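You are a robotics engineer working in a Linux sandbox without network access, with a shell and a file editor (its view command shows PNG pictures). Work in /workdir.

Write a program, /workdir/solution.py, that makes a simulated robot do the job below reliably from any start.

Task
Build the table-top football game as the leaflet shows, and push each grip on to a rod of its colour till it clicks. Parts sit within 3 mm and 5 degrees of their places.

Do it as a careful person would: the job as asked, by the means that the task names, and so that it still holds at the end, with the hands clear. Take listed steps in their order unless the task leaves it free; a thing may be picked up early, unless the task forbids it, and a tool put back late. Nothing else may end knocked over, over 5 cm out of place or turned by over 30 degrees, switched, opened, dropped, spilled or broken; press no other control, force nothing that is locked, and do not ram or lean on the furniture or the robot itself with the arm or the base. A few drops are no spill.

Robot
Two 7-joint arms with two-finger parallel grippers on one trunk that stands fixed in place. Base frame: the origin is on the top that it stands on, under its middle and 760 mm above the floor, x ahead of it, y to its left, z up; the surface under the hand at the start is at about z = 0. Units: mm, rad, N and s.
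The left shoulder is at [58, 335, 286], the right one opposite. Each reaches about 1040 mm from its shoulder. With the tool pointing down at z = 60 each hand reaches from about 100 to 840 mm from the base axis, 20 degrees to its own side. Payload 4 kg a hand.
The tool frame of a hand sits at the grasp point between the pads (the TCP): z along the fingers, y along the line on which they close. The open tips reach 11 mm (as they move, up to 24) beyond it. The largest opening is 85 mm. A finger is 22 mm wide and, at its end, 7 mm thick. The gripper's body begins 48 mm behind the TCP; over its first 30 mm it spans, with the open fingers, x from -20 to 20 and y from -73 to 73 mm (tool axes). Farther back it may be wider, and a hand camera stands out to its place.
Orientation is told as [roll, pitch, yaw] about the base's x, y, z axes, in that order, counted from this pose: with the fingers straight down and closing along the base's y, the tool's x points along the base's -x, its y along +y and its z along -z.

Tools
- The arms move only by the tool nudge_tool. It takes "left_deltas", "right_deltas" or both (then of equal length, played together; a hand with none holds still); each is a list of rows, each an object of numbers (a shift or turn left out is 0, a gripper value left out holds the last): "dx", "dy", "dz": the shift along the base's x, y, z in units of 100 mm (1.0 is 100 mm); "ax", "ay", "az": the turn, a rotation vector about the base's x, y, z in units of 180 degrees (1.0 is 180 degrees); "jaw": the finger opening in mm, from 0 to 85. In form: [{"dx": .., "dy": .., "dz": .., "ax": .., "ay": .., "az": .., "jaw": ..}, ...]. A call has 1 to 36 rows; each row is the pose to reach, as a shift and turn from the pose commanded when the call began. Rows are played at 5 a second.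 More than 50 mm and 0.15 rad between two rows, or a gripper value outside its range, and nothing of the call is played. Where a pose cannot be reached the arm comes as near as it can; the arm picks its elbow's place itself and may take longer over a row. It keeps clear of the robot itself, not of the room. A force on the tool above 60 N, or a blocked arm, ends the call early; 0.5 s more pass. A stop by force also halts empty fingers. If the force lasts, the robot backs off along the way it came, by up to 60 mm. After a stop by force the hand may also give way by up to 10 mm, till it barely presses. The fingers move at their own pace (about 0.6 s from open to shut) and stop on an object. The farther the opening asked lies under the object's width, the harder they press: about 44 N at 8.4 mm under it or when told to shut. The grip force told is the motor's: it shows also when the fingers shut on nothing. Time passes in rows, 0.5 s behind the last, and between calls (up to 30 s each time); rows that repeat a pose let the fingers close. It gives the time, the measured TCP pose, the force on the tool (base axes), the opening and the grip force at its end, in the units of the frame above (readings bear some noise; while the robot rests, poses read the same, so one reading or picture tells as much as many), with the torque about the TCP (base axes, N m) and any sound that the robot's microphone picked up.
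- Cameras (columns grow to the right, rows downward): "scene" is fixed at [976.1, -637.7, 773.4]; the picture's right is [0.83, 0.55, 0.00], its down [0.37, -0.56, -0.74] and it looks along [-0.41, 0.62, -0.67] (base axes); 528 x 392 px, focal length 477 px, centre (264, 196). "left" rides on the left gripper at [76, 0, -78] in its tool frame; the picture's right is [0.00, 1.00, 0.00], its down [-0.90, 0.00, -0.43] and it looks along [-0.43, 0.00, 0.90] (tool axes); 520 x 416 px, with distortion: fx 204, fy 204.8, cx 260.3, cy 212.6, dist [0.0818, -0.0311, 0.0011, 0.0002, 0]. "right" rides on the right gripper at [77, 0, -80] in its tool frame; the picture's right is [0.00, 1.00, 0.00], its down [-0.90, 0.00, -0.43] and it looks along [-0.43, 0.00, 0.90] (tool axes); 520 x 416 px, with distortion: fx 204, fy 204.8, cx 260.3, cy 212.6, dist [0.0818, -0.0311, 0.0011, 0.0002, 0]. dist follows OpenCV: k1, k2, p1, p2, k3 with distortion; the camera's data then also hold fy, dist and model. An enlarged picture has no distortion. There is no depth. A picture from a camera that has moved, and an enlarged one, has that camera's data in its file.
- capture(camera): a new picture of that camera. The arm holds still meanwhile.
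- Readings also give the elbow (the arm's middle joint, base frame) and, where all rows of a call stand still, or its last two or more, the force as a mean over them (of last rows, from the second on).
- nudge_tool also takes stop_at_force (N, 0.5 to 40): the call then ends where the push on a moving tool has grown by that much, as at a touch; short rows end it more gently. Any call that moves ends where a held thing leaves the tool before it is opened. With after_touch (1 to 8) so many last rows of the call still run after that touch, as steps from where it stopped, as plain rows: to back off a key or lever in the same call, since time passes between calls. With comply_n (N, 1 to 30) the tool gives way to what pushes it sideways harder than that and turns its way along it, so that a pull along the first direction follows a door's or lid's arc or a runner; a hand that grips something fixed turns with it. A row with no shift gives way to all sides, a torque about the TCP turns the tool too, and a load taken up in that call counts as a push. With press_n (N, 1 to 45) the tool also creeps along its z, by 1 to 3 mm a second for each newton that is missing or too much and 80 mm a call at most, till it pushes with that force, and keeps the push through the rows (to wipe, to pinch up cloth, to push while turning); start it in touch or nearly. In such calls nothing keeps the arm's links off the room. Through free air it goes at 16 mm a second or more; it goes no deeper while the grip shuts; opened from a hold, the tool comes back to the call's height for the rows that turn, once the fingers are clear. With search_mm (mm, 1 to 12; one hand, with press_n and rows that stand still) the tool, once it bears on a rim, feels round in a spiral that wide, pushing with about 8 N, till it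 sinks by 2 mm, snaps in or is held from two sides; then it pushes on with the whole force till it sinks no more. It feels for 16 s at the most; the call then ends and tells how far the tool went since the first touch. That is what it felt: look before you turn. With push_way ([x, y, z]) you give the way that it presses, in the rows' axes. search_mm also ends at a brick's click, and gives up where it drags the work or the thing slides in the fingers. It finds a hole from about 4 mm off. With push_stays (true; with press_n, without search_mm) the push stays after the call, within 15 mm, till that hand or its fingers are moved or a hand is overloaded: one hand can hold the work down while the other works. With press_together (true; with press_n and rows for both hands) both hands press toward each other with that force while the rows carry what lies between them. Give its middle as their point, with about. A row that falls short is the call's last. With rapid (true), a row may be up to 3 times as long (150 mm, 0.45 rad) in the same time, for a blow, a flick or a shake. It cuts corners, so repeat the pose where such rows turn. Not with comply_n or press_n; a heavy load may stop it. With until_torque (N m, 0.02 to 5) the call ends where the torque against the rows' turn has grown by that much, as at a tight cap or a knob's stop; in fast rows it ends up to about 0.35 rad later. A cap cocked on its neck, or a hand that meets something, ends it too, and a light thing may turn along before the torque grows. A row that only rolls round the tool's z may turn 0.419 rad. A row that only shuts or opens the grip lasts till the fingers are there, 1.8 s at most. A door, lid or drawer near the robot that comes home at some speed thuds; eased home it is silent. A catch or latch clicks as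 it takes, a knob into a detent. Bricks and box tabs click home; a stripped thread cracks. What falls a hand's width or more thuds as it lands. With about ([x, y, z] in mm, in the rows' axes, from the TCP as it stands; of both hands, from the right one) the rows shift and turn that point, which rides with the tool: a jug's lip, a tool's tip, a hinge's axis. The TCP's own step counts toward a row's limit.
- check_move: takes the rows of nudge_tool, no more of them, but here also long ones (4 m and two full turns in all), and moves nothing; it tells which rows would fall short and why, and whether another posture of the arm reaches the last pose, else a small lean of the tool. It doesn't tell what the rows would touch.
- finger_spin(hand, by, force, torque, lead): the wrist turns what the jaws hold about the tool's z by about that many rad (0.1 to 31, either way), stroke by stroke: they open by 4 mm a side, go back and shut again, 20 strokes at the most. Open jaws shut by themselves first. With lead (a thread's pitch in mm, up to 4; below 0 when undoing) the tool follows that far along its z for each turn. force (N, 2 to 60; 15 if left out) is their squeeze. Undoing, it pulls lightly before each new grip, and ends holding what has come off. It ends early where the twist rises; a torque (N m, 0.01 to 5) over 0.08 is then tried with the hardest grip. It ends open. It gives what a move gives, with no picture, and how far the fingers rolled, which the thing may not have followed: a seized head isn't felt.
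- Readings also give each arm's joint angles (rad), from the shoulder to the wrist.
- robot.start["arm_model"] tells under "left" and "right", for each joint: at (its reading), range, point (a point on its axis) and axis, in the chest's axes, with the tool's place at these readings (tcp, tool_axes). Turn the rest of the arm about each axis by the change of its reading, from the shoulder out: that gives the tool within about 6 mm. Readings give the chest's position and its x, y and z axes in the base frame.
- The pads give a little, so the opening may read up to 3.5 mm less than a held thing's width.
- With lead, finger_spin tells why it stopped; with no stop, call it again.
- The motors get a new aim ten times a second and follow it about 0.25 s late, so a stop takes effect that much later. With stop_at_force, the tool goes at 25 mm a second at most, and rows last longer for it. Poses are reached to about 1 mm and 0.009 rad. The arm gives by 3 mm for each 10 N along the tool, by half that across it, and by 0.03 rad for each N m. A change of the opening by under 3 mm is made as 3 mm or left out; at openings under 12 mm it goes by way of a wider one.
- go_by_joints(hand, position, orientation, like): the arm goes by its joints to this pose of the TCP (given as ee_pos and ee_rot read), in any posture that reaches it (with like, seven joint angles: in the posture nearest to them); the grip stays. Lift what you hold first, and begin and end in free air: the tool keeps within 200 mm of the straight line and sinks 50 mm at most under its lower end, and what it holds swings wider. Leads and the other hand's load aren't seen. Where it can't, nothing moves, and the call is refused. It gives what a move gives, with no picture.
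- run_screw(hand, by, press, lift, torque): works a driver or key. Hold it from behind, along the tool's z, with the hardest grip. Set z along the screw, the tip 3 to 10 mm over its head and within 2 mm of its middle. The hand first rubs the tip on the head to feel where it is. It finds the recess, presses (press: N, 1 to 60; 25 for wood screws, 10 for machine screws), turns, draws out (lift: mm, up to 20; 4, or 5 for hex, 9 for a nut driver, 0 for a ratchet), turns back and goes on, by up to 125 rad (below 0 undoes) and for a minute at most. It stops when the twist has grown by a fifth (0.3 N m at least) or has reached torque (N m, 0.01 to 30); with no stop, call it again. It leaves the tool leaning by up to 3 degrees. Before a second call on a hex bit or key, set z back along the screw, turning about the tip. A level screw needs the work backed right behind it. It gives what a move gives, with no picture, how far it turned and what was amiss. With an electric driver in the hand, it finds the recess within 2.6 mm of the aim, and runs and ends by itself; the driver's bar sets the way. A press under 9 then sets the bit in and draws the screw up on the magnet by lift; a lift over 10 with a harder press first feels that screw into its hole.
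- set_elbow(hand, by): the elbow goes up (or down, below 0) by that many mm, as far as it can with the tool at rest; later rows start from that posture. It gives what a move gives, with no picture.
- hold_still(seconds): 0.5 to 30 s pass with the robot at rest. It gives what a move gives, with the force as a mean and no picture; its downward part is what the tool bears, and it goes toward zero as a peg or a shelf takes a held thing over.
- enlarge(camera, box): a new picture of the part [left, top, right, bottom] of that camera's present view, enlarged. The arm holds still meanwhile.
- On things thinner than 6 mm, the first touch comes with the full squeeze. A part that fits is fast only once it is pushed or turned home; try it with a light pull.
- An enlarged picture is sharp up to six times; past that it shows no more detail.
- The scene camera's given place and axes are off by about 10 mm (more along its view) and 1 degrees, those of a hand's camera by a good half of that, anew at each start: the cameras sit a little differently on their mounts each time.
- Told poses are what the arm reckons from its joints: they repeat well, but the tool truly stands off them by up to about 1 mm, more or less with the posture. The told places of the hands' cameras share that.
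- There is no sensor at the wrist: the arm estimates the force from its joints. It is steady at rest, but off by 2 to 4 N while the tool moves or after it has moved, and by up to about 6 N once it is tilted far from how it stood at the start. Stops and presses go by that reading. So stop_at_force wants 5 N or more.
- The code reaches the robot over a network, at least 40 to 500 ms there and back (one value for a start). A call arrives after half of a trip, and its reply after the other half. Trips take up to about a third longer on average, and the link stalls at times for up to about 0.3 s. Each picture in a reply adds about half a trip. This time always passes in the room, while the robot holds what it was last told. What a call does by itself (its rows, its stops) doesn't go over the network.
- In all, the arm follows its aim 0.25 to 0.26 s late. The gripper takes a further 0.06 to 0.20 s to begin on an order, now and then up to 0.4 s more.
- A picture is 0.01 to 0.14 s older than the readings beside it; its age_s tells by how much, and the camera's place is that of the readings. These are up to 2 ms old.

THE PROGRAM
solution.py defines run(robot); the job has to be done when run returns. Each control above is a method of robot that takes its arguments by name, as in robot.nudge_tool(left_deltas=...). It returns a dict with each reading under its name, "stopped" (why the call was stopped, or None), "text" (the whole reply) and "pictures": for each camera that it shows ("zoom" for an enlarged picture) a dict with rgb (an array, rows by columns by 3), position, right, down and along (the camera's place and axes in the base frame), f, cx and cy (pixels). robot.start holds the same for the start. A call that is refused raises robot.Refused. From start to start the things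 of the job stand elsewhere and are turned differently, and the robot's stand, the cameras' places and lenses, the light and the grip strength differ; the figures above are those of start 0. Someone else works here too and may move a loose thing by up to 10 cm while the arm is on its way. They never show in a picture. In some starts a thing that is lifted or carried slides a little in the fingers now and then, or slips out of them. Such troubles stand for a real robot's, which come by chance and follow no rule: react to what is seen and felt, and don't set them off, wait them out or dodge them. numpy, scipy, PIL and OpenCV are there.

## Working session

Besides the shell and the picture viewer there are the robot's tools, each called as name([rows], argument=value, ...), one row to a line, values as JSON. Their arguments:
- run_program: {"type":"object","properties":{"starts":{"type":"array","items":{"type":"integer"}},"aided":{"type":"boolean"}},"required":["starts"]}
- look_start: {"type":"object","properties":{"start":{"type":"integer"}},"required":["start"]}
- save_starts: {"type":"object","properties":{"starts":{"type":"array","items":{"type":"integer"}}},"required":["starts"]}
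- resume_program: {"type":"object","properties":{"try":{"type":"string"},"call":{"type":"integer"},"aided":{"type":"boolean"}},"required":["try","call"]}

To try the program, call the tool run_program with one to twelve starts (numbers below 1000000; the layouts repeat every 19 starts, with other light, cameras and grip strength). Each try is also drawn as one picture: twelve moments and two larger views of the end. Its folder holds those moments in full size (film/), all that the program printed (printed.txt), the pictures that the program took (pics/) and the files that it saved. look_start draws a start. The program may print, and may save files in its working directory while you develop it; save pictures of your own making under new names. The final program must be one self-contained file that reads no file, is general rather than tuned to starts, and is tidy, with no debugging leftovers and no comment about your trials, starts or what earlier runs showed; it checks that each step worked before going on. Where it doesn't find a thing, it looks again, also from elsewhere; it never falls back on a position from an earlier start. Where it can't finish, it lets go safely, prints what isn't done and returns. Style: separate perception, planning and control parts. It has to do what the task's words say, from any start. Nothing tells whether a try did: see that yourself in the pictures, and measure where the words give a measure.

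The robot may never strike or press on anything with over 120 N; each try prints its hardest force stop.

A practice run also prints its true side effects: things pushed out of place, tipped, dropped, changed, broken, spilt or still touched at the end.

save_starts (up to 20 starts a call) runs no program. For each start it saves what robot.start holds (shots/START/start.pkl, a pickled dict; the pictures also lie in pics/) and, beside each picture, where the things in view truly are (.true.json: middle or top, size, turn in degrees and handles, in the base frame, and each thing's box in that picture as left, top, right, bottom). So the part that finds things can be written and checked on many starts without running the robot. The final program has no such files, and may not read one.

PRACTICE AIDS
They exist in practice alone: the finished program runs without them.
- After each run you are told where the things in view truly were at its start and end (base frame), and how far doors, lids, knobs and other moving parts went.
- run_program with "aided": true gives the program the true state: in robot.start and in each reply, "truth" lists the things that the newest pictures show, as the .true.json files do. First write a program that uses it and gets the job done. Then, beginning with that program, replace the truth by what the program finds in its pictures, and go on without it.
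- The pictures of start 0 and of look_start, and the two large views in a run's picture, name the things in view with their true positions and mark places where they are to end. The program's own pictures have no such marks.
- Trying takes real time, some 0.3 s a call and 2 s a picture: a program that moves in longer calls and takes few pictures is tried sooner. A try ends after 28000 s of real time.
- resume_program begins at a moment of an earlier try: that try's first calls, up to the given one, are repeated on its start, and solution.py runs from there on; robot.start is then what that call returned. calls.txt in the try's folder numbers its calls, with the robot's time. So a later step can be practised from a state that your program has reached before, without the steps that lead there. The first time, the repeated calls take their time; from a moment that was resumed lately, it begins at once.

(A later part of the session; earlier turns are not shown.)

```bash
cd /workdir && cat src/h_tchooser* src/i_control*
```

```text
# ---- Hands, grasps and places ----------------------------------------------------------

Carry = namedtuple("Carry", "cost side thing grasp goal brace", defaults=[None])  # brace: the other hand's grasp


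class Chooser:
    """Chooses which hand takes which thing, how, and where to."""

    AWKWARD = 2.8  # the cost from which on it pays to set a thing down elsewhere first

    def __init__(self, planner):
        self.planner, self.table = planner, planner.table

    def stations_at(self, side, kind, places, grasps, run_up=None):
        """For each place and grasp: the tool in the grasp, backed off and on its way in, with the postures and the cost."""
        tools, lift = (np.asarray(places)[:, None] @ [grasp.tool for grasp in grasps]).reshape(-1, 4, 4), hover_height(kind) * Z
        offsets = [lift] if run_up is None else [run_up, run_up + lift]
        tools = np.stack([tools, tools @ STAND_OFF] + [moved(tools, offset) for offset in offsets], 1)
        postures, costs = self.planner.reach(side, tools)
        return [value.reshape(len(places), len(grasps), *value.shape[1:]) for value in (tools, postures, costs)]

    def holds(self, side, thing, grasps):
        """The grasps by which a hand can take a thing where it lies, each with its cost and the arm's postures."""
        (tools,), (postures,), (costs,) = self.stations_at(side, thing.kind, [thing.pose], grasps)
        covered = thing.base is None and self.planner.is_covered(thing)
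        for index in np.flatnonzero(np.isfinite(costs)):
            grasp, options = grasps[index], []
            for rank, spare in enumerate(SPARES):
                room = self.planner.room_at(side, tools[index], postures[index], round(grasp.width + spare), [thing])
                if room > TIGHT:
                    options.append((0.3 * rank + 0.8 * max(0.5 - room, 0), spare))
                if not TIGHT - 5 < room < 0.5:
                    break
            if options:
                cost, spare = min(options)
                yield grasp._replace(opening=grasp.width + spare, cost=grasp.cost + cost + 0.6 * costs[index] + self.AWKWARD * covered), postures[index]

    def hold_on(self, thing):
        """The hand and the grasp by which it is easiest to take hold of a thing."""
        holds = [(side, grasp) for side in SIDES for grasp, _ in self.holds(side, thing, GRASPS[thing.kind])]
        if not holds:
            raise Trouble(f"no hand can get at the {thing.kind.name}")
        return min(holds, key=lambda hold: hold[1].cost)

    def carries(self, things, goals, grasps, run_up=None, least_room=0.0):
        """Ways to take one of some things and set it into one of some poses, the easiest first."""
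        options = []
        for thing, side in itertools.product(things, SIDES):
            holds = list(self.holds(side, thing, grasps))
            if holds:
                usable, starts = zip(*holds)
                tools, postures, costs = self.stations_at(side, thing.kind, goals, usable, run_up)
                costs += [grasp.cost for grasp in usable] + 0.15 * np.abs(postures[:, :, 0] - np.array(starts)[:, 0]).max(-1)
                options += [(Carry(costs[n, g], side, thing, usable[g], goals[n]), tools[n, g], postures[n, g])
                            for n, g in np.argwhere(np.isfinite(costs))]
        for carry, tools, postures in sorted(options, key=lambda option: option[0].cost):
            if self.planner.room_at(carry.side, tools, postures, round(carry.grasp.width + RELEASE), [carry.thing]) > least_room:
                yield carry

    def braced(self, carries, rod):
        """Those carries of a grip during which the other hand can hold the rod's short end."""
        holds = {}
        for carry in itertools.islice(carries, 200):
            side = opposite(carry.side)
            if side not in holds:
                holds[side] = sorted(self.holds(side, rod, TAIL_GRASPS), key=lambda hold: hold[0].cost)
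            if holds[side]:
                grasps, postures = zip(*holds[side])
                tools, postures, home = rod.pose @ [grasp.tool for grasp in grasps], np.array(postures), carry.goal @ carry.grasp.tool
                pushers = [self.planner.station(carry.side, moved(home, back * rod.pose[:3, 0])) for back in (0, RUN_UP)]
                room = np.minimum(self.planner.gaps_to_other(side, tools, postures[:, 0], pushers[0]),
                                  self.planner.gaps_to_other(side, tools @ STAND_OFF, postures[:, 1], pushers[1]))
                costs = [grasp.cost for grasp in grasps] + np.maximum(30 - room, 0) / 30 + np.where(room > 5, 0, np.inf)
                if np.isfinite(costs.min()):
                    yield carry._replace(cost=carry.cost + costs.min(), brace=grasps[costs.argmin()])

    def has_route(self, carry, rod=None):
        """Whether there is a clear way for a carry, and for the hand that holds the rod meanwhile."""
        planner, (side, thing, grasp), other = self.planner, carry[1:4], opposite(carry.side)
        ends = [planner.station(side, moved(where @ grasp.tool, (0, 0, hover_height(thing.kind)))) for where in (thing.pose, carry.goal)]
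        if not planner.route(side, *ends, round(grasp.width), Load(thing, inverse(grasp.tool), grasp.width, thing.pose), planner.rest(other)):
            return False
        return rod is None or planner.route(other, planner.rest(other), planner.station(other, rod.pose @ carry.brace.tool @ STAND_OFF),
                                            FULLY_OPEN, other=planner.station(side, moved(carry.goal @ grasp.tool, RUN_UP * rod.pose[:3, 0])))

    def with_route(self, carries, rod=None):
        """The first of some carries for which there is a clear way; None if there is none."""
        return next((carry for carry in itertools.islice(carries, 8) if self.has_route(carry, rod)), None)

    def fitting(self, things, goal, rod=None):
        """The best carry that fits one of some things; a grip goes on to a rod. None if there is none."""
        kind = things[0].kind
        if kind in RODS and things[0].is_astray():  # held by its shaft; once it is let go, its men swing down
            return self.with_route(self.carries(things, [goal @ turn(X, roll) for roll in range(-120, 121, 15)], ALL_ROUND[kind]))
        carries = self.carries(things, equal_poses(kind, goal), GRASPS[kind], rod and RUN_UP * rod.pose[:3, 0])
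        if rod is not None:
            carries = sorted(itertools.islice(self.braced(carries, rod), 30), key=lambda carry: carry.cost)
        return self.with_route(carries, rod)

    def relay(self, things, is_good):
        """A carry that sets one of some things down at a free place that a test finds good; None if there is none."""
        for thing in things:
            for spot in itertools.islice(self.free_places(thing), 24):
                places = [spot @ attitude for attitude in RESTS[thing.kind][0][:1 + (thing.kind in RODS)]]
                carry = self.with_route(self.carries([thing], places, shifting_grasps(thing.kind)))
                stand_in = Thing(thing.kind, carry.goal if carry else spot)
                with self.table.supposing(self.table.besides(thing) + [stand_in]):
                    if carry and is_good(stand_in):
                        return carry
        return None

    def layings(self, thing, attitudes):
        """Carries with a clear way that lay a thing on the table in one of some attitudes, each in another pose."""
        places, done = [spot @ attitude for spot in itertools.islice(self.free_places(thing), 16) for attitude in attitudes], []
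        carries = itertools.islice(self.carries([thing], places, ALL_ROUND[thing.kind], least_room=TIGHT), 300)
        for carry in itertools.islice((carry for carry in carries if not any(carry.goal is place for place in done)), 16):
            if self.has_route(carry):
                done.append(carry.goal)
                yield carry

    def righting(self, thing):
        """A carry that lays a thing on the table in as good an attitude as one move allows; a goal so that the next can better that."""
        groups, makeshift = RESTS[thing.kind], None
        for rank, attitudes in enumerate(groups):
            for carry in self.layings(thing, attitudes):
                stand_in, makeshift = Thing(thing.kind, carry.goal), makeshift or carry
                with self.table.supposing(self.table.besides(thing) + [stand_in]):
                    if rank == 0 or thing.kind is not GOAL or any(self.layings(stand_in, groups[rank - 1])):
                        return carry
        if makeshift is None:
            raise Trouble(f"no hand can get the {thing.kind.name} from where it lies")
        return makeshift

    def towards(self, things, goal, rod=None):
        """The next carry that brings one of some things to a goal: straight there, or to a handier place first."""
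        if not things:
            raise Trouble("the part is not to be found")

        def is_handier(thing):
            onward = self.fitting([thing], goal, rod)
            return onward and (direct is None or onward.cost < direct.cost - 0.8)

        direct = self.fitting(things, goal, rod)
        if direct and (direct.cost < self.AWKWARD or direct.thing.kind in RODS):
            return direct
        return self.relay(things, is_handier) or direct or self.righting(things[0])

    def stays_in_reach(self, thing):
        """Whether a hand will get at a thing when its turn has come."""
        fixtures = [other for other in self.table.things if other.kind in (CASE, LEAFLET, HOLDER)]
        with self.table.supposing(fixtures + self.fitted_before(thing.kind)):
            holds = itertools.chain(*(self.holds(side, thing, shifting_grasps(thing.kind)) for side in SIDES))
            return any(grasp.cost < self.AWKWARD for grasp, _ in holds)

    def fitted_before(self, kind):
        """The parts that may be in the case by the time that one of this kind is due."""
        seats = itertools.takewhile(lambda seat: seat.kind is not kind, SEATS)
        parts = [Thing(seat.kind, self.table.case.pose @ seat.pose) for seat in seats]
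        return parts + [Thing(kind, part.pose @ GRIP_ON_ROD) for part in parts if kind in GRIPS and part.kind in RODS]

    def free_places(self, thing):
        """Frames on the table top that have room for a thing, the handiest first."""
        kind, case = thing.kind, self.table.case
        spots = np.array([spot for spot in level_grid(*WORKSPACE, 0, 25.0).reshape(-1, 3)
                          if cv2.pointPolygonTest(self.table.outline, spot[:2], True) > 0])
        tools = np.array([[shift(*spot[:2], 20) @ turn(Z, 180) @ TOOL_DOWN] for spot in spots])
        effort = sum(np.minimum(self.planner.reach(side, tools)[1], 1.5) for side in SIDES)
        effort += np.linalg.norm(spots - thing.pose[:3, 3], axis=1) / 600
        places = np.array([shift(*spot) @ turn(Z, heading(case.pose[:3, 0]) + angle) for spot in spots for angle in range(0, 360, 90)])
        hull = kind.hull.placed(RESTS[kind][0][0])
        rims = spread(places, hull.edge_points(25))
        others = self.table.besides(thing) + self.fitted_before(RED_GRIP) + self.planner.stands
        room = np.min([other.kind.hull.placed(other.pose).distance(rims).min(1) for other in others], 0)
        on_top = [all(cv2.pointPolygonTest(self.table.outline, corner[:2], True) > -15 for corner in apply(place, hull.corners())) for place in places]
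        tried = []
        for index in cheapest(effort.repeat(4) - np.minimum(room, 70) / 50 + np.where((room > 25) & on_top, 0, np.inf)):
            if all(max(apart(places[index], other)) > 60 for other in tried):
                tried.append(places[index])
                yield places[index]


# ======================================================================================
# Control
# ======================================================================================

class Link:
    """The line to the robot, with its latest readings."""

    def __init__(self, robot):
        self.robot, self.readings = robot, robot.start

    def call(self, name, **arguments):
        try:
            reply = getattr(self.robot, name)(**arguments)
        except self.robot.Refused as refusal:
            raise Trouble(f"the robot refused {name}: {refusal}") from refusal
        self.readings = {**self.readings, **reply}
        return reply


class Hand:
    """One arm with its fingers and its camera."""

    FAST, SLOW = (42.0, 7.0), (12.0, 3.0)  # mm and degrees for each row

    def __init__(self, link, side):
        self.link, self.side = link, side
        self.lens = {key: link.readings["pictures"][side][key] for key in ("f", "cx", "cy")}
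        self.frame = np.array(link.readings["pictures"][side]["rgb"].shape[1::-1])
        self.offsets = [np.zeros(3)]  # from the tool's place as the readings have it to that which goes with the pictures
        self.tool = self.sensed()  # the pose that was last commanded; the tool keeps to it within about a millimetre
        self.correction = None  # from the camera's told pose to its true one, once that is measured
        self.gains = None  # the camera's white balance, once that is measured
        self.load = None

    def read(self, name):
        return np.array(self.link.readings[f"{self.side}_{name}"], float)

    def sensed(self):
        rotation = Rotation.from_euler("xyz", self.read("ee_rot")).as_matrix()
        return pose(rotation, self.read("ee_pos") + np.median(self.offsets, 0)) @ TOOL_DOWN

    def note_move(self, aim, reply):
        """Keeps track of the commanded pose; gives how far the move fell short, in mm and degrees."""
        distance, angle = apart(self.sensed(), aim)
        self.tool = self.sensed() if reply["stopped"] or distance > 3 or angle > 1.2 else aim
        return distance, angle

    def station(self):
        return Station(self.tool, self.read("joint angles"))

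    def opening(self):
        return int(np.clip(self.read("width").round(), 0, FULLY_OPEN))

    def holds(self):
        """Whether the hand's load is still between its fingers."""
        if self.load and self.read("width") < self.load.width - 3:
            self.load = None
        return self.load is not None

    def row(self, where):
        """The row of a move that takes the tool to a pose."""
        spin = Rotation.from_matrix(where[:3, :3] @ self.tool[:3, :3].T).as_rotvec() / np.pi
        return dict(zip(("dx", "dy", "dz", "ax", "ay", "az"), map(float, np.r_[(where - self.tool)[:3, 3] / 100, spin])))

    def play(self, poses, jaw=None, **options):
        """Plays poses as rows, and gives the last reply."""
        for first in range(0, len(poses), 24):
            rows = [self.row(where) | ({} if jaw is None else {"jaw": float(jaw)}) for where in poses[first:first + 24]]
            reply = self.link.call("nudge_tool", **{self.side + "_deltas": rows}, **options)
            distance, angle = self.note_move(poses[first + len(rows) - 1], reply)
            if reply["stopped"] or distance > 7 or angle > 1.5:
                break
        return reply

    def follow(self, path, pace=FAST, jaw=None):
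        """Goes along a path, starting and ending gently."""
        if not path:
            return
        path = [self.tool] + list(path)
        marks = np.r_[0, np.cumsum([max(np.divide(apart(a, b), pace)) + 1e-6 for a, b in zip(path, path[1:])])]
        count = int(marks[-1]) + 3
        steps = np.minimum(np.minimum(np.arange(1, count + 1), np.arange(count, 0, -1)) * 0.35, 1)
        shares = np.interp(np.cumsum(steps) / steps.sum() * marks[-1], marks, range(len(path)))
        legs = np.minimum(shares.astype(int), len(path) - 2)
        reply = self.play([between(path[leg], path[leg + 1], share - leg) for leg, share in zip(legs, shares)], jaw)
        if not reply["stopped"] and 3 < apart(self.tool, path[-1])[0] < 20:  # it had been held back from its aim when it set out
            reply = self.play([between(self.tool, path[-1], share) for share in (0.5, 1.0)])
        distance, angle = apart(self.tool, path[-1])
        if reply["stopped"] or distance > 6 or angle > 3:
            raise Trouble(f"the {self.side} hand did not get to {path[-1][:3, 3].round()}: {reply['stopped'] or 'out of reach'}")

    def feel_to(self, goal, force=9.0, step=5.0, **options):
        """Goes straight to a pose, but stops at a touch; tells whether it got there."""
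        count = int(max(np.divide(apart(self.tool, goal), (step, 2.0)))) + 1
        reply = self.play([between(self.tool, goal, (row + 1) / count) for row in range(count)], stop_at_force=force, **options)
        return not reply["stopped"] and apart(self.tool, goal)[0] < 3

    def set_fingers(self, opening):
        self.play([self.tool], jaw=np.clip(opening, 0, FULLY_OPEN))

    def hop(self, stations):
        """Swings the arm by its joints from station to station; tells whether there were any, and the robot found its way."""
        for tool, posture in stations or ():
            angles = Rotation.from_matrix((tool @ TOOL_DOWN)[:3, :3]).as_euler("xyz")
            position = tool[:3, 3] - np.median(self.offsets, 0)
            try:
                reply = self.link.call("go_by_joints", hand=self.side, position=position.tolist(),
                                       orientation=angles.tolist(), like=posture.tolist())
            except Trouble:
                return False
            self.note_move(tool, reply)
            if reply["stopped"]:
                raise Trouble(f"the {self.side} arm was stopped: {reply['stopped']}")
        return bool(stations)

    def raise_elbow(self):
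        self.link.call("set_elbow", hand=self.side, by=300)

    def look(self, points=None, margin=12.0):
        """A view that is enlarged just so far that it holds the points; without points, the widest view."""
        correction = np.eye(4) if self.correction is None else self.correction
        low, high = np.zeros(2), self.frame
        if points is not None:
            local = apply(inverse(self.tool @ CAMERA_MOUNT @ correction), points)
            scale = self.lens["f"] / np.maximum(local[:, 2:], 20)
            pixels = local[:, :2] * scale + (self.lens["cx"], self.lens["cy"])
            low, high = np.clip([(pixels - margin * scale).min(0), (pixels + margin * scale).max(0)], 0, self.frame)
        half = self.frame * np.clip(((high - low) / self.frame).max(), 1 / 6, 1) / 2
        middle = np.clip((low + high) / 2, half, self.frame - half)
        reply = self.link.call("enlarge", camera=self.side, box=[int(round(edge)) for edge in np.r_[middle - half, middle + half]])
        view = View(reply["pictures"]["zoom"], correction, self.gains)
        self.offsets.append(view.tool[:3, 3] - self.read("ee_pos"))
        view.hidden = view.cover([box.corners() for box in hand_boxes(view.tool, self.opening())], 4 if self.correction is None else 0.5)
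        return view


class Crew:
    """Both hands, moved along ways that the planner finds clear."""

    EASY_PUSH, HARD_PUSH = 8.0, 46.0  # N

    def __init__(self, link, planner):
        self.link, self.planner = link, planner
        self.hands = {side: Hand(link, side) for side in SIDES}

    def alone(self, side):
        """One hand, with the other out of its way."""
        self.park(self.hands[opposite(side)])
        return self.hands[side]

    def outermost_first(self):
        """The hands in the order in which they can leave: the arm that reaches further lies over the other."""
        return sorted(self.hands.values(), key=lambda hand: -np.linalg.norm(hand.tool[:2, 3]))

    def park(self, hand):
        self.travel(hand, self.planner.rest(hand.side))

    def travel(self, hand, goal):
        """Takes a hand to a station; if it is empty, by its joints for as much of the way as there is room to."""
        side, start, other = hand.side, hand.station(), self.hands[opposite(hand.side)].station()
        change = np.abs(start.posture - goal.posture).max()
        if max(apart(start.tool, goal.tool)) < 2 and (hand.load or change < 1.2):
            return
        if hand.load is None and max(np.divide(apart(start.tool, goal.tool), (150, 20))) + change > 1:
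            before, hops, after = self.planner.swing_within(side, start, goal, hand.opening(), other) or ([], None, [])
            hand.follow([station.tool for station in before])
            if hand.hop(hops):
                return hand.follow([station.tool for station in after])
        way = self.planner.route(side, hand.station(), goal, hand.opening(), hand.load, other)
        if way:
            hand.follow([station.tool for station in way])
            if abs(hand.station().posture[2] - goal.posture[2]) > 0.6:
                hand.raise_elbow()
        elif not hand.hop(self.planner.detour(side, hand.station(), goal, hand.opening(), hand.load, other)):
            raise Trouble(f"the {side} hand has no clear way to {goal.tool[:3, 3].round()}")

    def move_both(self, aims, rows=1):
        """Takes both hands to poses nearby at once."""
        deltas = {hand.side + "_deltas": [hand.row(between(hand.tool, aim, (row + 1) / rows)) for row in range(rows)] for hand, aim in aims.items()}
        reply = self.link.call("nudge_tool", **deltas)
        for hand, aim in aims.items():
            hand.tool = hand.sensed() if reply["stopped"] else aim
        return reply

    def press_home(self, pusher, holder, way, free_run):
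        """One hand pushes along a way and the other holds against it, till it clicks; tells whether it did.

        For the length of free_run it has to go easily. The arms bend under the load, so each step aims
        further by as much as the hands have given way."""
        wanted = {hand: hand.sensed() for hand in (pusher, holder)}
        unloaded, clicked = pusher.read("ft_force"), False
        for _ in range(40):
            aims = {}
            for hand, where in wanted.items():
                offset = (where - hand.sensed())[:3, 3]
                if hand is pusher:
                    offset += way * (3 - offset @ way)
                aims[hand] = pose(where[:3, :3] @ hand.sensed()[:3, :3].T @ hand.tool[:3, :3], hand.tool[:3, 3] + offset)
            reply = self.move_both(aims)
            clicked = "snap" in reply["text"] or "click" in reply["text"]
            limit = self.HARD_PUSH if (pusher.sensed() - wanted[pusher])[:3, 3] @ way > free_run else self.EASY_PUSH
            if clicked or reply["stopped"] or (unloaded - pusher.read("ft_force")) @ way > limit:
                break
        self.move_both({hand: hand.sensed() for hand in wanted}, rows=4)
        return clicked
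```

```bash
cd /workdir && cat src/j_lookout*
```

```text
class Lookout:
    """Takes the cameras where they are needed, and keeps the beliefs about the table true to what they see."""

    HEIGHT, CLOSE = 450, 270  # of a camera that surveys, and of one that inspects the case
    ABOVE_ALL, ABOVE_PARTS = 275, 140  # heights that clear all that stands on the table, and all but the leaflet
    # For each round of a survey: the support that a find needs, and where each hand looks (from the case: ahead, left).
    ROUNDS = ((0.58, {"left": ((-240, 60), (-130, 330), (110, 330)), "right": ((130, 0), (100, -290), (-150, -290), (-240, -60))}),
              (0.48, {"left": ((0, 0), (220, 130), (0, 470), (-300, 330)), "right": ((0, -130), (220, -200), (0, -470), (-300, -330))}))

    def __init__(self, crew):
        self.crew, self.planner, self.table = crew, crew.planner, crew.planner.table
        self.detours = itertools.cycle(np.vstack([(0, 0), ring(60, 5)]))  # so that each survey looks from other places

    @contextlib.contextmanager
    def aloft(self, ceiling):
        """For a while, the hands stay above a height."""
        for hand in self.crew.hands.values():
            self.crew.park(hand)
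        self.planner.ceiling = ceiling
        try:
            yield
        finally:
            self.planner.ceiling = 0.0

    def look_down(self, side, target, radius=280, height=HEIGHT):
        hand = self.crew.alone(side)
        self.crew.travel(hand, self.planner.viewpoint(side, target, height, hand.station().posture))
        return hand.look(target[None], radius)

    def seek_case(self):
        """Roughly where the case is: by the fixed camera, or else by those on the hands."""
        where = spot_case(View(self.crew.link.call("capture", camera="scene")["pictures"]["scene"]))
        for side, spot in itertools.product(SIDES, ((500, 0), (400, 350), (150, 500))):
            if where is None:
                where = spot_case(self.look_down(side, np.array([spot[0], spot[1] if side == "left" else -spot[1], 0.0]), 600))
        if where is None:
            raise Trouble("the case is not to be seen")
        return where

    def calibrate(self, side, case):
        """Measures how a hand's camera sits on its mount; gives the pose of the case."""
        hand, tools, views, fits = self.crew.alone(side), [], [], []
        for _ in range(9):
            station = self.planner.viewpoint(side, case[:3, 3], self.HEIGHT, hand.station().posture, unlike=tools)
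            tools.append(station.tool)
            self.crew.travel(hand, station)
            view = hand.look(apply(case, CASE.points), 20)
            rough = spot_case(view)
            found = None if rough is None else fit([view], CASE, rough, anywhere(rough), reaches=(8, 4, 2, 1, 0.8))
            if found and found.support > 0.7 and found.seen > 0.4:
                views, fits, case = views[-3:] + [view], fits[-3:] + [found], levelled(found.pose, 0)
                if len(views) == 4:
                    correction, case, miss = solve_mount(views, fits)
                    if miss < 4:
                        hand.correction, hand.gains = correction, np.median([view.gains for view in views], 0)
                        return case
        raise Trouble(f"the {side} camera's views of the case do not agree")

    def survey(self):
        """Finds the case and all loose things afresh."""
        with self.aloft(self.ABOVE_ALL):
            where = self.seek_case()
            for side, hand in self.crew.hands.items():
                if hand.correction is None:
                    where = self.calibrate(side, where)
            self.table.case = self.table.case or Thing(CASE, where)
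            self.refind_case(self.look_down("right", where[:3, 3], 200))
            things = [self.table.case] + [thing for thing in self.table.things if thing.base is not None]
            middle, views = self.table.case.pose[:3, 3] + (*next(self.detours), 0), []
            for least, spots in self.ROUNDS:
                for side, spot in [(side, spot) for side in SIDES[::-1] for spot in spots[side]]:
                    with contextlib.suppress(Trouble):
                        views.append(self.look_down(side, middle + apply(turn(Z, heading(middle)), (*spot, 0))))
                things += take_stock(views, things + self.planner.stands, least)
                if len(things) > sum(STOCK.values()):
                    break
        for kind in (LEAFLET, HOLDER):
            things += [] if any(thing.kind is kind for thing in things) else self.table.loose(kind)
        known, self.table.things = self.table.things, things
        points = np.vstack([thing.points() for thing in things + self.planner.stands])
        self.table.outline = cv2.convexHull(points[:, :2].astype(np.float32)) if not known else self.table.outline
        if not self.table.loose(LEAFLET):
            raise Trouble("the leaflet is not to be seen")
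        for thing in [thing for thing in things if known and thing.kind in PARTS and thing.kind not in RODS and thing.base is None]:
            if not any(old.sure and not old.is_astray() and old.kind is thing.kind and apart(old.pose, thing.pose)[0] < 8 for old in known):
                self.inspect(thing)
        for kind in PARTS:
            self.seek_strays(kind, views)

    def seek_strays(self, kind, views):
        """Looks for the parts of a kind that the views of a survey have not shown in their usual attitude."""
        def is_missing():
            return len(self.table.loose(kind) + self.table.fitted(kind)) < STOCK[kind]

        for spot in stray_spots(views, kind, self.table.things + self.planner.stands, self.table.outline[:, 0]) if is_missing() else ():
            thing = Thing(kind, shift(*spot))
            if is_missing() and self.inspect(thing):
                self.table.things.append(thing)

    def inspect(self, thing):
        """Measures from several sides how a part lies that is about where it is thought to be; tells whether it is there."""
        kind, spot, views = thing.kind, thing.pose[:3, 3], []
        with self.aloft(self.ABOVE_PARTS):
            for side in SIDES if spot[1] > 0 else SIDES[::-1]:
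                for aside in np.vstack([(0, 0), ring(230, 5)]) if len(views) < 4 else ():
                    with contextlib.suppress(Trouble):
                        hand = self.crew.alone(side)
                        station = self.planner.viewpoint(side, spot * (1, 1, 0), 320, hand.station().posture, aside)
                        if all(np.linalg.norm((station.tool @ CAMERA_MOUNT)[:3, 3] - view.eye) > 70 for view in views):
                            self.crew.travel(hand, station)
                            views.append(hand.look(spot[None], 0.6 * kind.size.max() + 25))
        found = views and find_stray(views, kind, self.table.besides(thing) + self.planner.stands, thing.pose)
        if not found or found.support < 0.42:
            return False
        thing.pose, thing.sure, thing.conviction = face_up(kind, found.pose), True, 0.0
        if max(np.divide(apart(thing.pose, levelled(thing.pose, kind.rest)), (2.5, 2.5))) < 1:
            thing.pose = levelled(thing.pose, kind.rest)
        if is_seated(kind, inverse(self.table.case.pose) @ thing.pose):
            thing.base = self.table.case
        return True

    def refind_case(self, view):
        """Finds the case anywhere in a view."""
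        case, rough = self.table.case, spot_case(view)
        if rough is not None:
            self.table.move(case, rough)
            found = fit([view], CASE, rough, on_table(rough), boxes_of(self.table.besides(case)), (8, 4, 2, 1, 0.8))
        if rough is None or found.support < 0.6:
            raise Trouble("the case is not where it was")
        self.table.move(case, found.pose)

    def cover(self, *left_out):
        """The boxes of all that may hide a thing, with each load where its hand is now."""
        for hand in self.crew.hands.values():
            if hand.load:
                hand.load.thing.pose = hand.tool @ hand.load.held
        return boxes_of(self.table.besides(*left_out))

    def check_case(self, hand, tool):
        """Measures the case anew, from a place near a pose of the hand where its camera sees the lines."""
        case = self.table.case
        self.crew.travel(hand, self.planner.peek(hand.side, tool, hand.opening(), hand.load))
        found = fit([hand.look(apply(case.pose, CASE.marks))], CASE, case.pose, near(case.pose), self.cover(case))
        if found.support < 0.7:
            raise Trouble("the case is not where it was")
        self.table.move(case, found.pose)

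    def check_loose(self, hand, thing):
        """Measures a loose thing anew from where a hand is; tells whether it lies as it was thought to."""
        def merit(found):
            return found.support + 0.3 * (thing.kind in GRIPS and hole_agrees(view, found.pose))

        def best_from(start):
            fits = [fit([view], thing.kind, start, on_table(start), self.cover(thing), reaches) for reaches in ((5, 3, 1.5, 0.8, 0.6), (2, 1, 0.6))]
            return max(fits, key=lambda found: found.support)

        view, before = hand.look(thing.points(), 15), thing.pose
        found = best_from(before)
        if thing.kind in GRIPS + (GOAL,):
            turned = best_from(before @ turn(Z, 180))
            conviction = thing.conviction + found.seen * (merit(found) - merit(turned))
            found, thing.conviction = turned if conviction < 0 else found, abs(conviction)
        elif thing.kind in RODS and not thing.is_astray() and long_end([view], found.pose, self.cover(thing)) < 0:
            found = best_from(found.pose @ turn(Z, 180))
        if found.support < 0.42 or found.seen < 0.25:
            raise Trouble(f"the {thing.kind.name} is not where it was")
        thing.pose = found.pose
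        distance, angle = apart(before, found.pose)
        return distance < 8 and angle < 6

    def check_load(self, hand):
        """Measures how the thing that a hand holds sits in its fingers; gives the thing's pose."""
        kind, held = hand.load.thing.kind, hand.load.held
        view = hand.look(apply(hand.tool @ held, kind.points), 10)
        found = fit_in_fingers(view, kind, view.tool @ held, view.tool @ shift(z=tip_reach(hand.opening()) - 6))
        if found.support < 0.4:
            raise Trouble(f"the {kind.name} does not sit in the fingers as it should")
        hand.load = hand.load._replace(held=inverse(view.tool) @ found.pose)
        return found.pose

    def check_rod(self, hand, rod, least=0.38):
        """Measures a rod in the case anew; gives how far it has slid and rolled from its seat, in mm and degrees."""
        seat = self.table.case.pose @ seat_of(rod.kind).pose
        view, fits, slid = hand.look(rod.points(), 10), [], apply(inverse(seat), rod.pose[:3, 3])[0]
        for roll, slide in itertools.product((0, 20, -20, 45, -45, 80, -80), (slid, -8, 8)):
            if all(found.support < 0.6 for found in fits):
                start = seat @ shift(slide) @ turn(X, roll)
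                fits.append(fit([view], rod.kind, start, in_notches(start), self.cover(rod)))
        found = max(fits, key=lambda found: found.support)
        if found.support < least:
            raise Trouble(f"the {rod.kind.name} is not in its notches")
        slide, _, _, roll, _, _ = to_vector(inverse(seat) @ found.pose)
        self.table.move(rod, found.pose @ turn(X, -np.degrees(roll)))
        return slide, np.degrees(roll)

    def sits(self, hand, part):
        """Whether a hand's camera shows a part where it was put."""
        if part.kind in RODS:
            with contextlib.suppress(Trouble):
                self.check_rod(hand, part, 0.55)
                is_reversed = long_end([hand.look(part.points())], part.pose, self.cover(part)) < 0
                return is_seated(part.kind, inverse(self.table.case.pose) @ part.pose) and not is_reversed
            return False
        found = fit([hand.look(part.points(), 8)], part.kind, part.pose, near(part.pose), self.cover(part))
        return found.support > 0.55 and apart(part.pose, found.pose)[0] < 2.5

    def watchers(self, target):
        """Each hand in turn, with its camera close above a point of the case."""
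        for side in SIDES if target[1] > 0 else SIDES[::-1]:
            hand = self.crew.alone(side)
            self.check_case(hand, self.planner.viewpoint(side, target, self.CLOSE, hand.station().posture).tool)
            yield hand

    def confirm(self, part, hands=()):
        """Makes sure that a part sits where it was put; if it does not, it counts as loose again."""
        part.sure = any(self.sits(hand, part) for hand in itertools.chain(hands, self.watchers(part.pose[:3, 3] * (1, 1, 0))))
        if not part.sure:
            part.base = None
            raise Trouble(f"the {part.kind.name} does not sit in its place")
```

```bash
cd /workdir && cat src/k_builder*
```

```text
# ======================================================================================
# The job
# ======================================================================================

class Builder:
    """Goes through the leaflet's steps, checks each, and tries again where one goes wrong."""

    TRIES = 7  # troubles in a row, with no step gained, after which it gives up
    ROD_LIMITS = (1.5, 3.0)  # how far a rod may be left off centre (mm), and its men off upright (degrees)

    def __init__(self, robot):
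        link, self.table = Link(robot), Table()
        self.planner = Planner(robot.start, self.table)
        self.chooser, self.crew = Chooser(self.planner), Crew(link, self.planner)
        self.lookout = Lookout(self.crew)

    def steps(self):
        """The steps of the job: what each is called, and what does it."""
        def fitting(seats):
            return [(f"fitting the {seat.kind.name}", functools.partial(self.fit_part, seat)) for seat in seats]

        steps = [("gathering fallen parts", self.gather_strays), ("making room round the case", self.make_room)]
        steps += fitting(seat for seat in SEATS if seat.kind not in STRIPS) + [("checking the rods", self.check_rods)]
        steps += fitting(seat for seat in SEATS if seat.kind in STRIPS)
        steps += [(f"pushing a grip on to the {kind.name}", functools.partial(self.fit_grip, kind)) for kind in RODS]
        return steps + [("centring the rods", self.centre_rods)]

    def build(self):
        """Does the job, and gives the names of the steps that are not done.

        After any trouble it surveys the table and goes through the steps again; those that still hold take no time."""
        steps, furthest, troubles = self.steps(), 0, 0
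        while furthest < len(steps) and troubles < self.TRIES:
            name = "looking over the table"
            try:
                self.free_hands()
                self.lookout.survey()
                for done, (name, step) in enumerate(steps, 1):
                    step()
                    if done > furthest:
                        furthest, troubles = done, 0
            except Trouble as trouble:
                print(f"While {name}: {trouble}.")
                troubles += 1
        with contextlib.suppress(Trouble):
            self.free_hands()
            for hand in self.crew.hands.values():
                self.crew.park(hand)
        return [name for name, _ in steps[furthest:]]

    # ---- Taking and leaving ------------------------------------------------------------

    def take(self, choose):
        """Picks up the thing of the carry that a function chooses; gives the hand and the carry."""
        for _ in range(4):
            carry = choose()
            hand, thing, grasp = self.crew.alone(carry.side), carry.thing, carry.grasp
            self.crew.travel(hand, self.planner.station(hand.side, thing.pose @ grasp.tool @ STAND_OFF))
            thing.sure = False
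            if self.lookout.check_loose(hand, thing):
                way_up = self.planner.way_up(hand.side, thing.pose @ grasp.tool, hand.station().posture, thing, grasp.width)
                if way_up is None:
                    raise Trouble(f"the {thing.kind.name} is caught under another part")
                self.grasp(hand, thing, grasp, 4 if thing.kind is GOAL else 10)
                hand.load = Load(thing, inverse(grasp.tool), grasp.width, thing.pose)
                hand.follow(way_up, hand.SLOW)
                return hand, carry
        raise Trouble(f"the {thing.kind.name} keeps changing its place")

    def grasp(self, hand, thing, grasp, squeeze):
        """Brings the fingers round a thing and shuts them on it."""
        if hand.feel_to(thing.pose @ grasp.tool, jaw=grasp.opening):
            hand.set_fingers(grasp.width - squeeze)
            if abs(hand.read("width") - grasp.width + 0.3) < 1.3:
                return
        self.let_go(hand, grasp.opening)
        raise Trouble(f"the fingers did not get hold of the {thing.kind.name}")

    def let_go(self, hand, opening):
        """Opens the fingers, and backs off."""
        hand.set_fingers(opening)
        hand.load = None
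        self.back_off(hand)

    def back_off(self, hand):
        hand.follow([hand.tool @ STAND_OFF], (20, 5))
        hand.set_fingers(FULLY_OPEN)

    def above(self, hand, goal):
        """The tool's pose with the hand's load above a pose."""
        return moved(goal, (0, 0, hover_height(hand.load.thing.kind))) @ inverse(hand.load.held)

    def hover(self, hand, goal):
        """Brings a hand's load above a pose, and measures how it sits in the fingers."""
        self.crew.travel(hand, self.planner.station(hand.side, self.above(hand, goal)))
        self.lookout.check_load(hand)

    def lower(self, hand, goal, depth, waver=0):
        """Sets a hand's load down, feeling its way for the last stretch; tells whether it got there."""
        held = hand.load.held
        hand.follow([moved(goal, (0, 0, depth + 8)) @ inverse(held)], hand.SLOW)
        if depth == 0 or hand.load.thing.kind not in STRIPS or self.thread(hand, moved(goal, (0, 0, depth)), waver):
            hand.feel_to(moved(goal, (0, 0, -0.7 if depth else -1.7)) @ inverse(held), step=4)
            if (hand.sensed() @ held)[2, 3] < goal[2, 3] + 2.5:
                hand.load.thing.pose = goal
                return True
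        hand.follow([moved(hand.tool, (0, 0, (goal @ inverse(held) - hand.tool)[2, 3] + depth + 12))], hand.SLOW)
        return False

    def thread(self, hand, tips, waver):
        """Brings a strip a little way down over the tips of its pins, wavering by so much; tells whether both have entered."""
        heights = np.linspace(3, -7, 4 + 20 * (waver > 0))
        sways = 0.5 * waver * np.sin(np.outer(np.arange(len(heights))[::-1], (1.2, 0.9, 0.7)))
        places = [tips @ shift(along, across, height) @ turn(Z, 0.8 * spin) for height, (along, across, spin) in zip(heights, sways)]
        hand.play([place @ inverse(hand.load.held) for place in places], stop_at_force=12)
        ends = np.outer((-0.5, 0.5), X) * hand.load.thing.kind.size
        return apply(self.lookout.check_load(hand), ends)[:, 2].max() < tips[2, 3] - 3.5

    def put_down(self, hand, place):
        """Leaves a hand's load at a free place."""
        self.hover(hand, place)
        if not self.lower(hand, place, 0):
            raise Trouble(f"there is something under the {hand.load.thing.kind.name}")
        hand.load.thing.sure = True
        self.let_go(hand, hand.load.width + RELEASE)

    def get_rid_of(self, hand):
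        """Leaves a hand's load where it lay, or at another free place, or at the worst on what is under it."""
        thing, origin = hand.load.thing, hand.load.origin
        attitude = max(sum(RESTS[thing.kind], []), key=lambda attitude: attitude[2, :3] @ origin[2, :3])
        for place in itertools.chain([origin], (spot @ attitude for spot in itertools.islice(self.chooser.free_places(thing), 6))):
            with contextlib.suppress(Trouble):
                if hand.holds():
                    return self.put_down(hand, place)
        if hand.holds():
            hand.feel_to(moved(hand.tool, (0, 0, -hand.tool[2, 3])), force=6)
        self.let_go(hand, hand.opening() + RELEASE)

    def free_hand(self, hand):
        """Leaves a hand empty, open and high above the table."""
        if hand.holds():
            self.get_rid_of(hand)
        elif hand.opening() < FULLY_OPEN - 5:
            self.let_go(hand, hand.opening() + RELEASE)
        if self.table.case is None:
            hand.follow([moved(hand.tool, (0, 0, max(0, 370 - hand.tool[2, 3])))])
        else:
            self.crew.park(hand)

    def free_hands(self):
        """Frees both hands, the empty ones first; one that is shut in by the other gets a second turn."""
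        waiting = []
        for hand in sorted(self.crew.outermost_first(), key=Hand.holds):
            try:
                self.free_hand(hand)
            except Trouble:
                waiting.append(hand)
        for hand in waiting:
            self.free_hand(hand)

    def set_aside(self, hand, carry):
        """Ends a carry to a free place; a part that may tip over there is looked at afterwards."""
        self.put_down(hand, carry.goal)
        carry.thing.pose = face_up(carry.thing.kind, carry.goal)
        if carry.thing.is_astray() and not self.lookout.inspect(carry.thing):
            raise Trouble(f"the {carry.thing.kind.name} did not stay where it was put")

    def take_for(self, kind, goal, rod=None):
        """Picks up a part in such a way that it can be fitted, by way of another place if need be."""
        for _ in range(3):
            hand, carry = self.take(lambda: self.chooser.towards(self.table.loose(kind), goal, rod))
            if apart(carry.goal, goal)[0] < 1:
                return hand, carry
            self.set_aside(hand, carry)
        raise Trouble(f"no hand can bring the {kind.name} to its place")

    # ---- The steps ---------------------------------------------------------------------

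    def gather_strays(self):
        """Lays the parts that have fallen on the table, the right way up; a rod goes straight to its place in its turn."""
        for _ in range(6):
            strays = [thing for thing in self.table.things if thing.is_astray() and thing.kind not in RODS]
            if not strays:
                return
            self.set_aside(*self.take(lambda: self.chooser.righting(strays[0])))
        raise Trouble("a part cannot be got the right way up")

    def make_room(self):
        """Moves the parts that would be out of reach under the rods' ends."""
        for thing in [thing for kind in STRIPS + GRIPS for thing in self.table.loose(kind)]:
            carry = not self.chooser.stays_in_reach(thing) and self.chooser.relay([thing], self.chooser.stays_in_reach)
            if carry:
                before = thing.pose
                hand, carry = self.take(lambda: carry if thing.pose is before else self.chooser.towards([thing], carry.goal))
                self.put_down(hand, carry.goal)

    def fit_part(self, seat):
        """Sets a part into the case."""
        case = self.table.case
        part = self.table.fitted_at(seat.kind, case.pose @ seat.pose)
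        if part:
            return None if part.sure else self.lookout.confirm(part)
        hand, carry = self.take_for(seat.kind, case.pose @ seat.pose)
        local = inverse(case.pose) @ carry.goal
        for waver in (0, 1, 1.5, 2):
            self.lookout.check_case(hand, self.above(hand, case.pose @ local))
            self.hover(hand, case.pose @ local)
            if self.lower(hand, case.pose @ local, seat.depth, waver):
                carry.thing.base = case
                self.let_go(hand, carry.grasp.width + RELEASE)
                return self.lookout.confirm(carry.thing, [hand])
        raise Trouble(f"the {seat.kind.name} does not go down into its place")

    def check_rods(self):
        """Makes sure that no rod has been knocked out of its notches, before the rails shut them in."""
        if not self.table.fitted(RAIL):
            watcher = next(self.lookout.watchers(self.table.case.pose[:3, 3]))
            for kind in RODS:
                self.lookout.confirm(self.table.fitted(kind)[0], [watcher])

    def fit_grip(self, kind):
        """Pushes a grip on to a rod while the other hand holds the rod's short end."""
        rod = self.table.fitted(kind)[0]
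        if self.table.fitted_at(GRIP_OF[kind], rod.pose @ GRIP_ON_ROD):
            return
        pusher, carry = self.take_for(GRIP_OF[kind], rod.pose @ GRIP_ON_ROD, rod)
        holder, grip, local = self.crew.hands[opposite(pusher.side)], carry.thing, inverse(rod.pose) @ carry.goal

        def aim(back, up=0.0):
            return rod.pose @ shift(back, 0, up) @ local @ inverse(pusher.load.held)

        self.lookout.check_case(pusher, self.above(pusher, rod.pose @ shift(RUN_UP) @ local))
        self.lookout.check_rod(pusher, rod)
        self.hover(pusher, rod.pose @ shift(RUN_UP) @ local)
        pusher.follow([aim(RUN_UP)], pusher.SLOW)
        self.crew.travel(holder, self.planner.station(holder.side, rod.pose @ carry.brace.tool @ STAND_OFF))
        self.lookout.check_rod(holder, rod)
        self.grasp(holder, rod, carry.brace, 6)
        for up in (0, 0, 2, -2, 4, -4):
            self.lookout.check_rod(pusher, rod)
            self.lookout.check_load(pusher)
            pusher.follow([aim(GRIP_DEPTH + 4.5, up)], pusher.SLOW)
            if self.crew.press_home(pusher, holder, -rod.pose[:3, 0], GRIP_DEPTH - 2):
                break
            pusher.feel_to(aim(RUN_UP), force=20)
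        else:
            raise Trouble("the grip did not click")
        pusher.load, grip.pose, grip.base = None, rod.pose @ local, rod
        holder.set_fingers(carry.brace.opening)
        self.set_right(pusher, rod, self.lookout.check_rod(pusher, rod)[0], 0)
        for hand in self.crew.outermost_first():
            self.back_off(hand)

    def set_right(self, hand, rod, slide, roll):
        """With a hand on a rod's grip, undoes the rod's slide and roll, and opens the fingers."""
        hand.feel_to(rod.pose @ shift(-slide) @ turn(X, -roll) @ inverse(rod.pose) @ hand.tool)
        self.table.move(rod, rod.pose @ shift(-slide))
        hand.set_fingers(2 * GRIP_RADIUS + RELEASE)

    def centre_rods(self):
        """Inspects the rods, and corrects those that are off centre or whose men lean."""
        rods = [self.table.fitted(kind)[0] for kind in RODS]
        for _ in range(8):
            watcher = next(self.lookout.watchers(self.table.case.pose[:3, 3]))
            errors = {rod: self.lookout.check_rod(watcher, rod) for rod in rods}
            rod = max(rods, key=lambda rod: np.abs(np.divide(errors[rod], self.ROD_LIMITS)).max())
            if np.all(np.abs(errors[rod]) < self.ROD_LIMITS):
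                return
            grip = self.table.fitted_at(GRIP_OF[rod.kind], rod.pose @ GRIP_ON_ROD)
            side, grasp = self.chooser.hold_on(grip)
            hand = self.crew.alone(side)
            self.crew.travel(hand, self.planner.station(side, grip.pose @ grasp.tool @ STAND_OFF))
            self.lookout.check_rod(hand, rod)
            self.grasp(hand, grip, grasp, 4)
            self.set_right(hand, rod, errors[rod][0], np.clip(errors[rod][1], -30, 30))
            self.back_off(hand)
        raise Trouble("a rod does not stay centred and upright")


def run(robot):
    left_undone = Builder(robot).build()
    print("Not done: " + "; ".join(left_undone) + "." if left_undone else "The game is built.")
```

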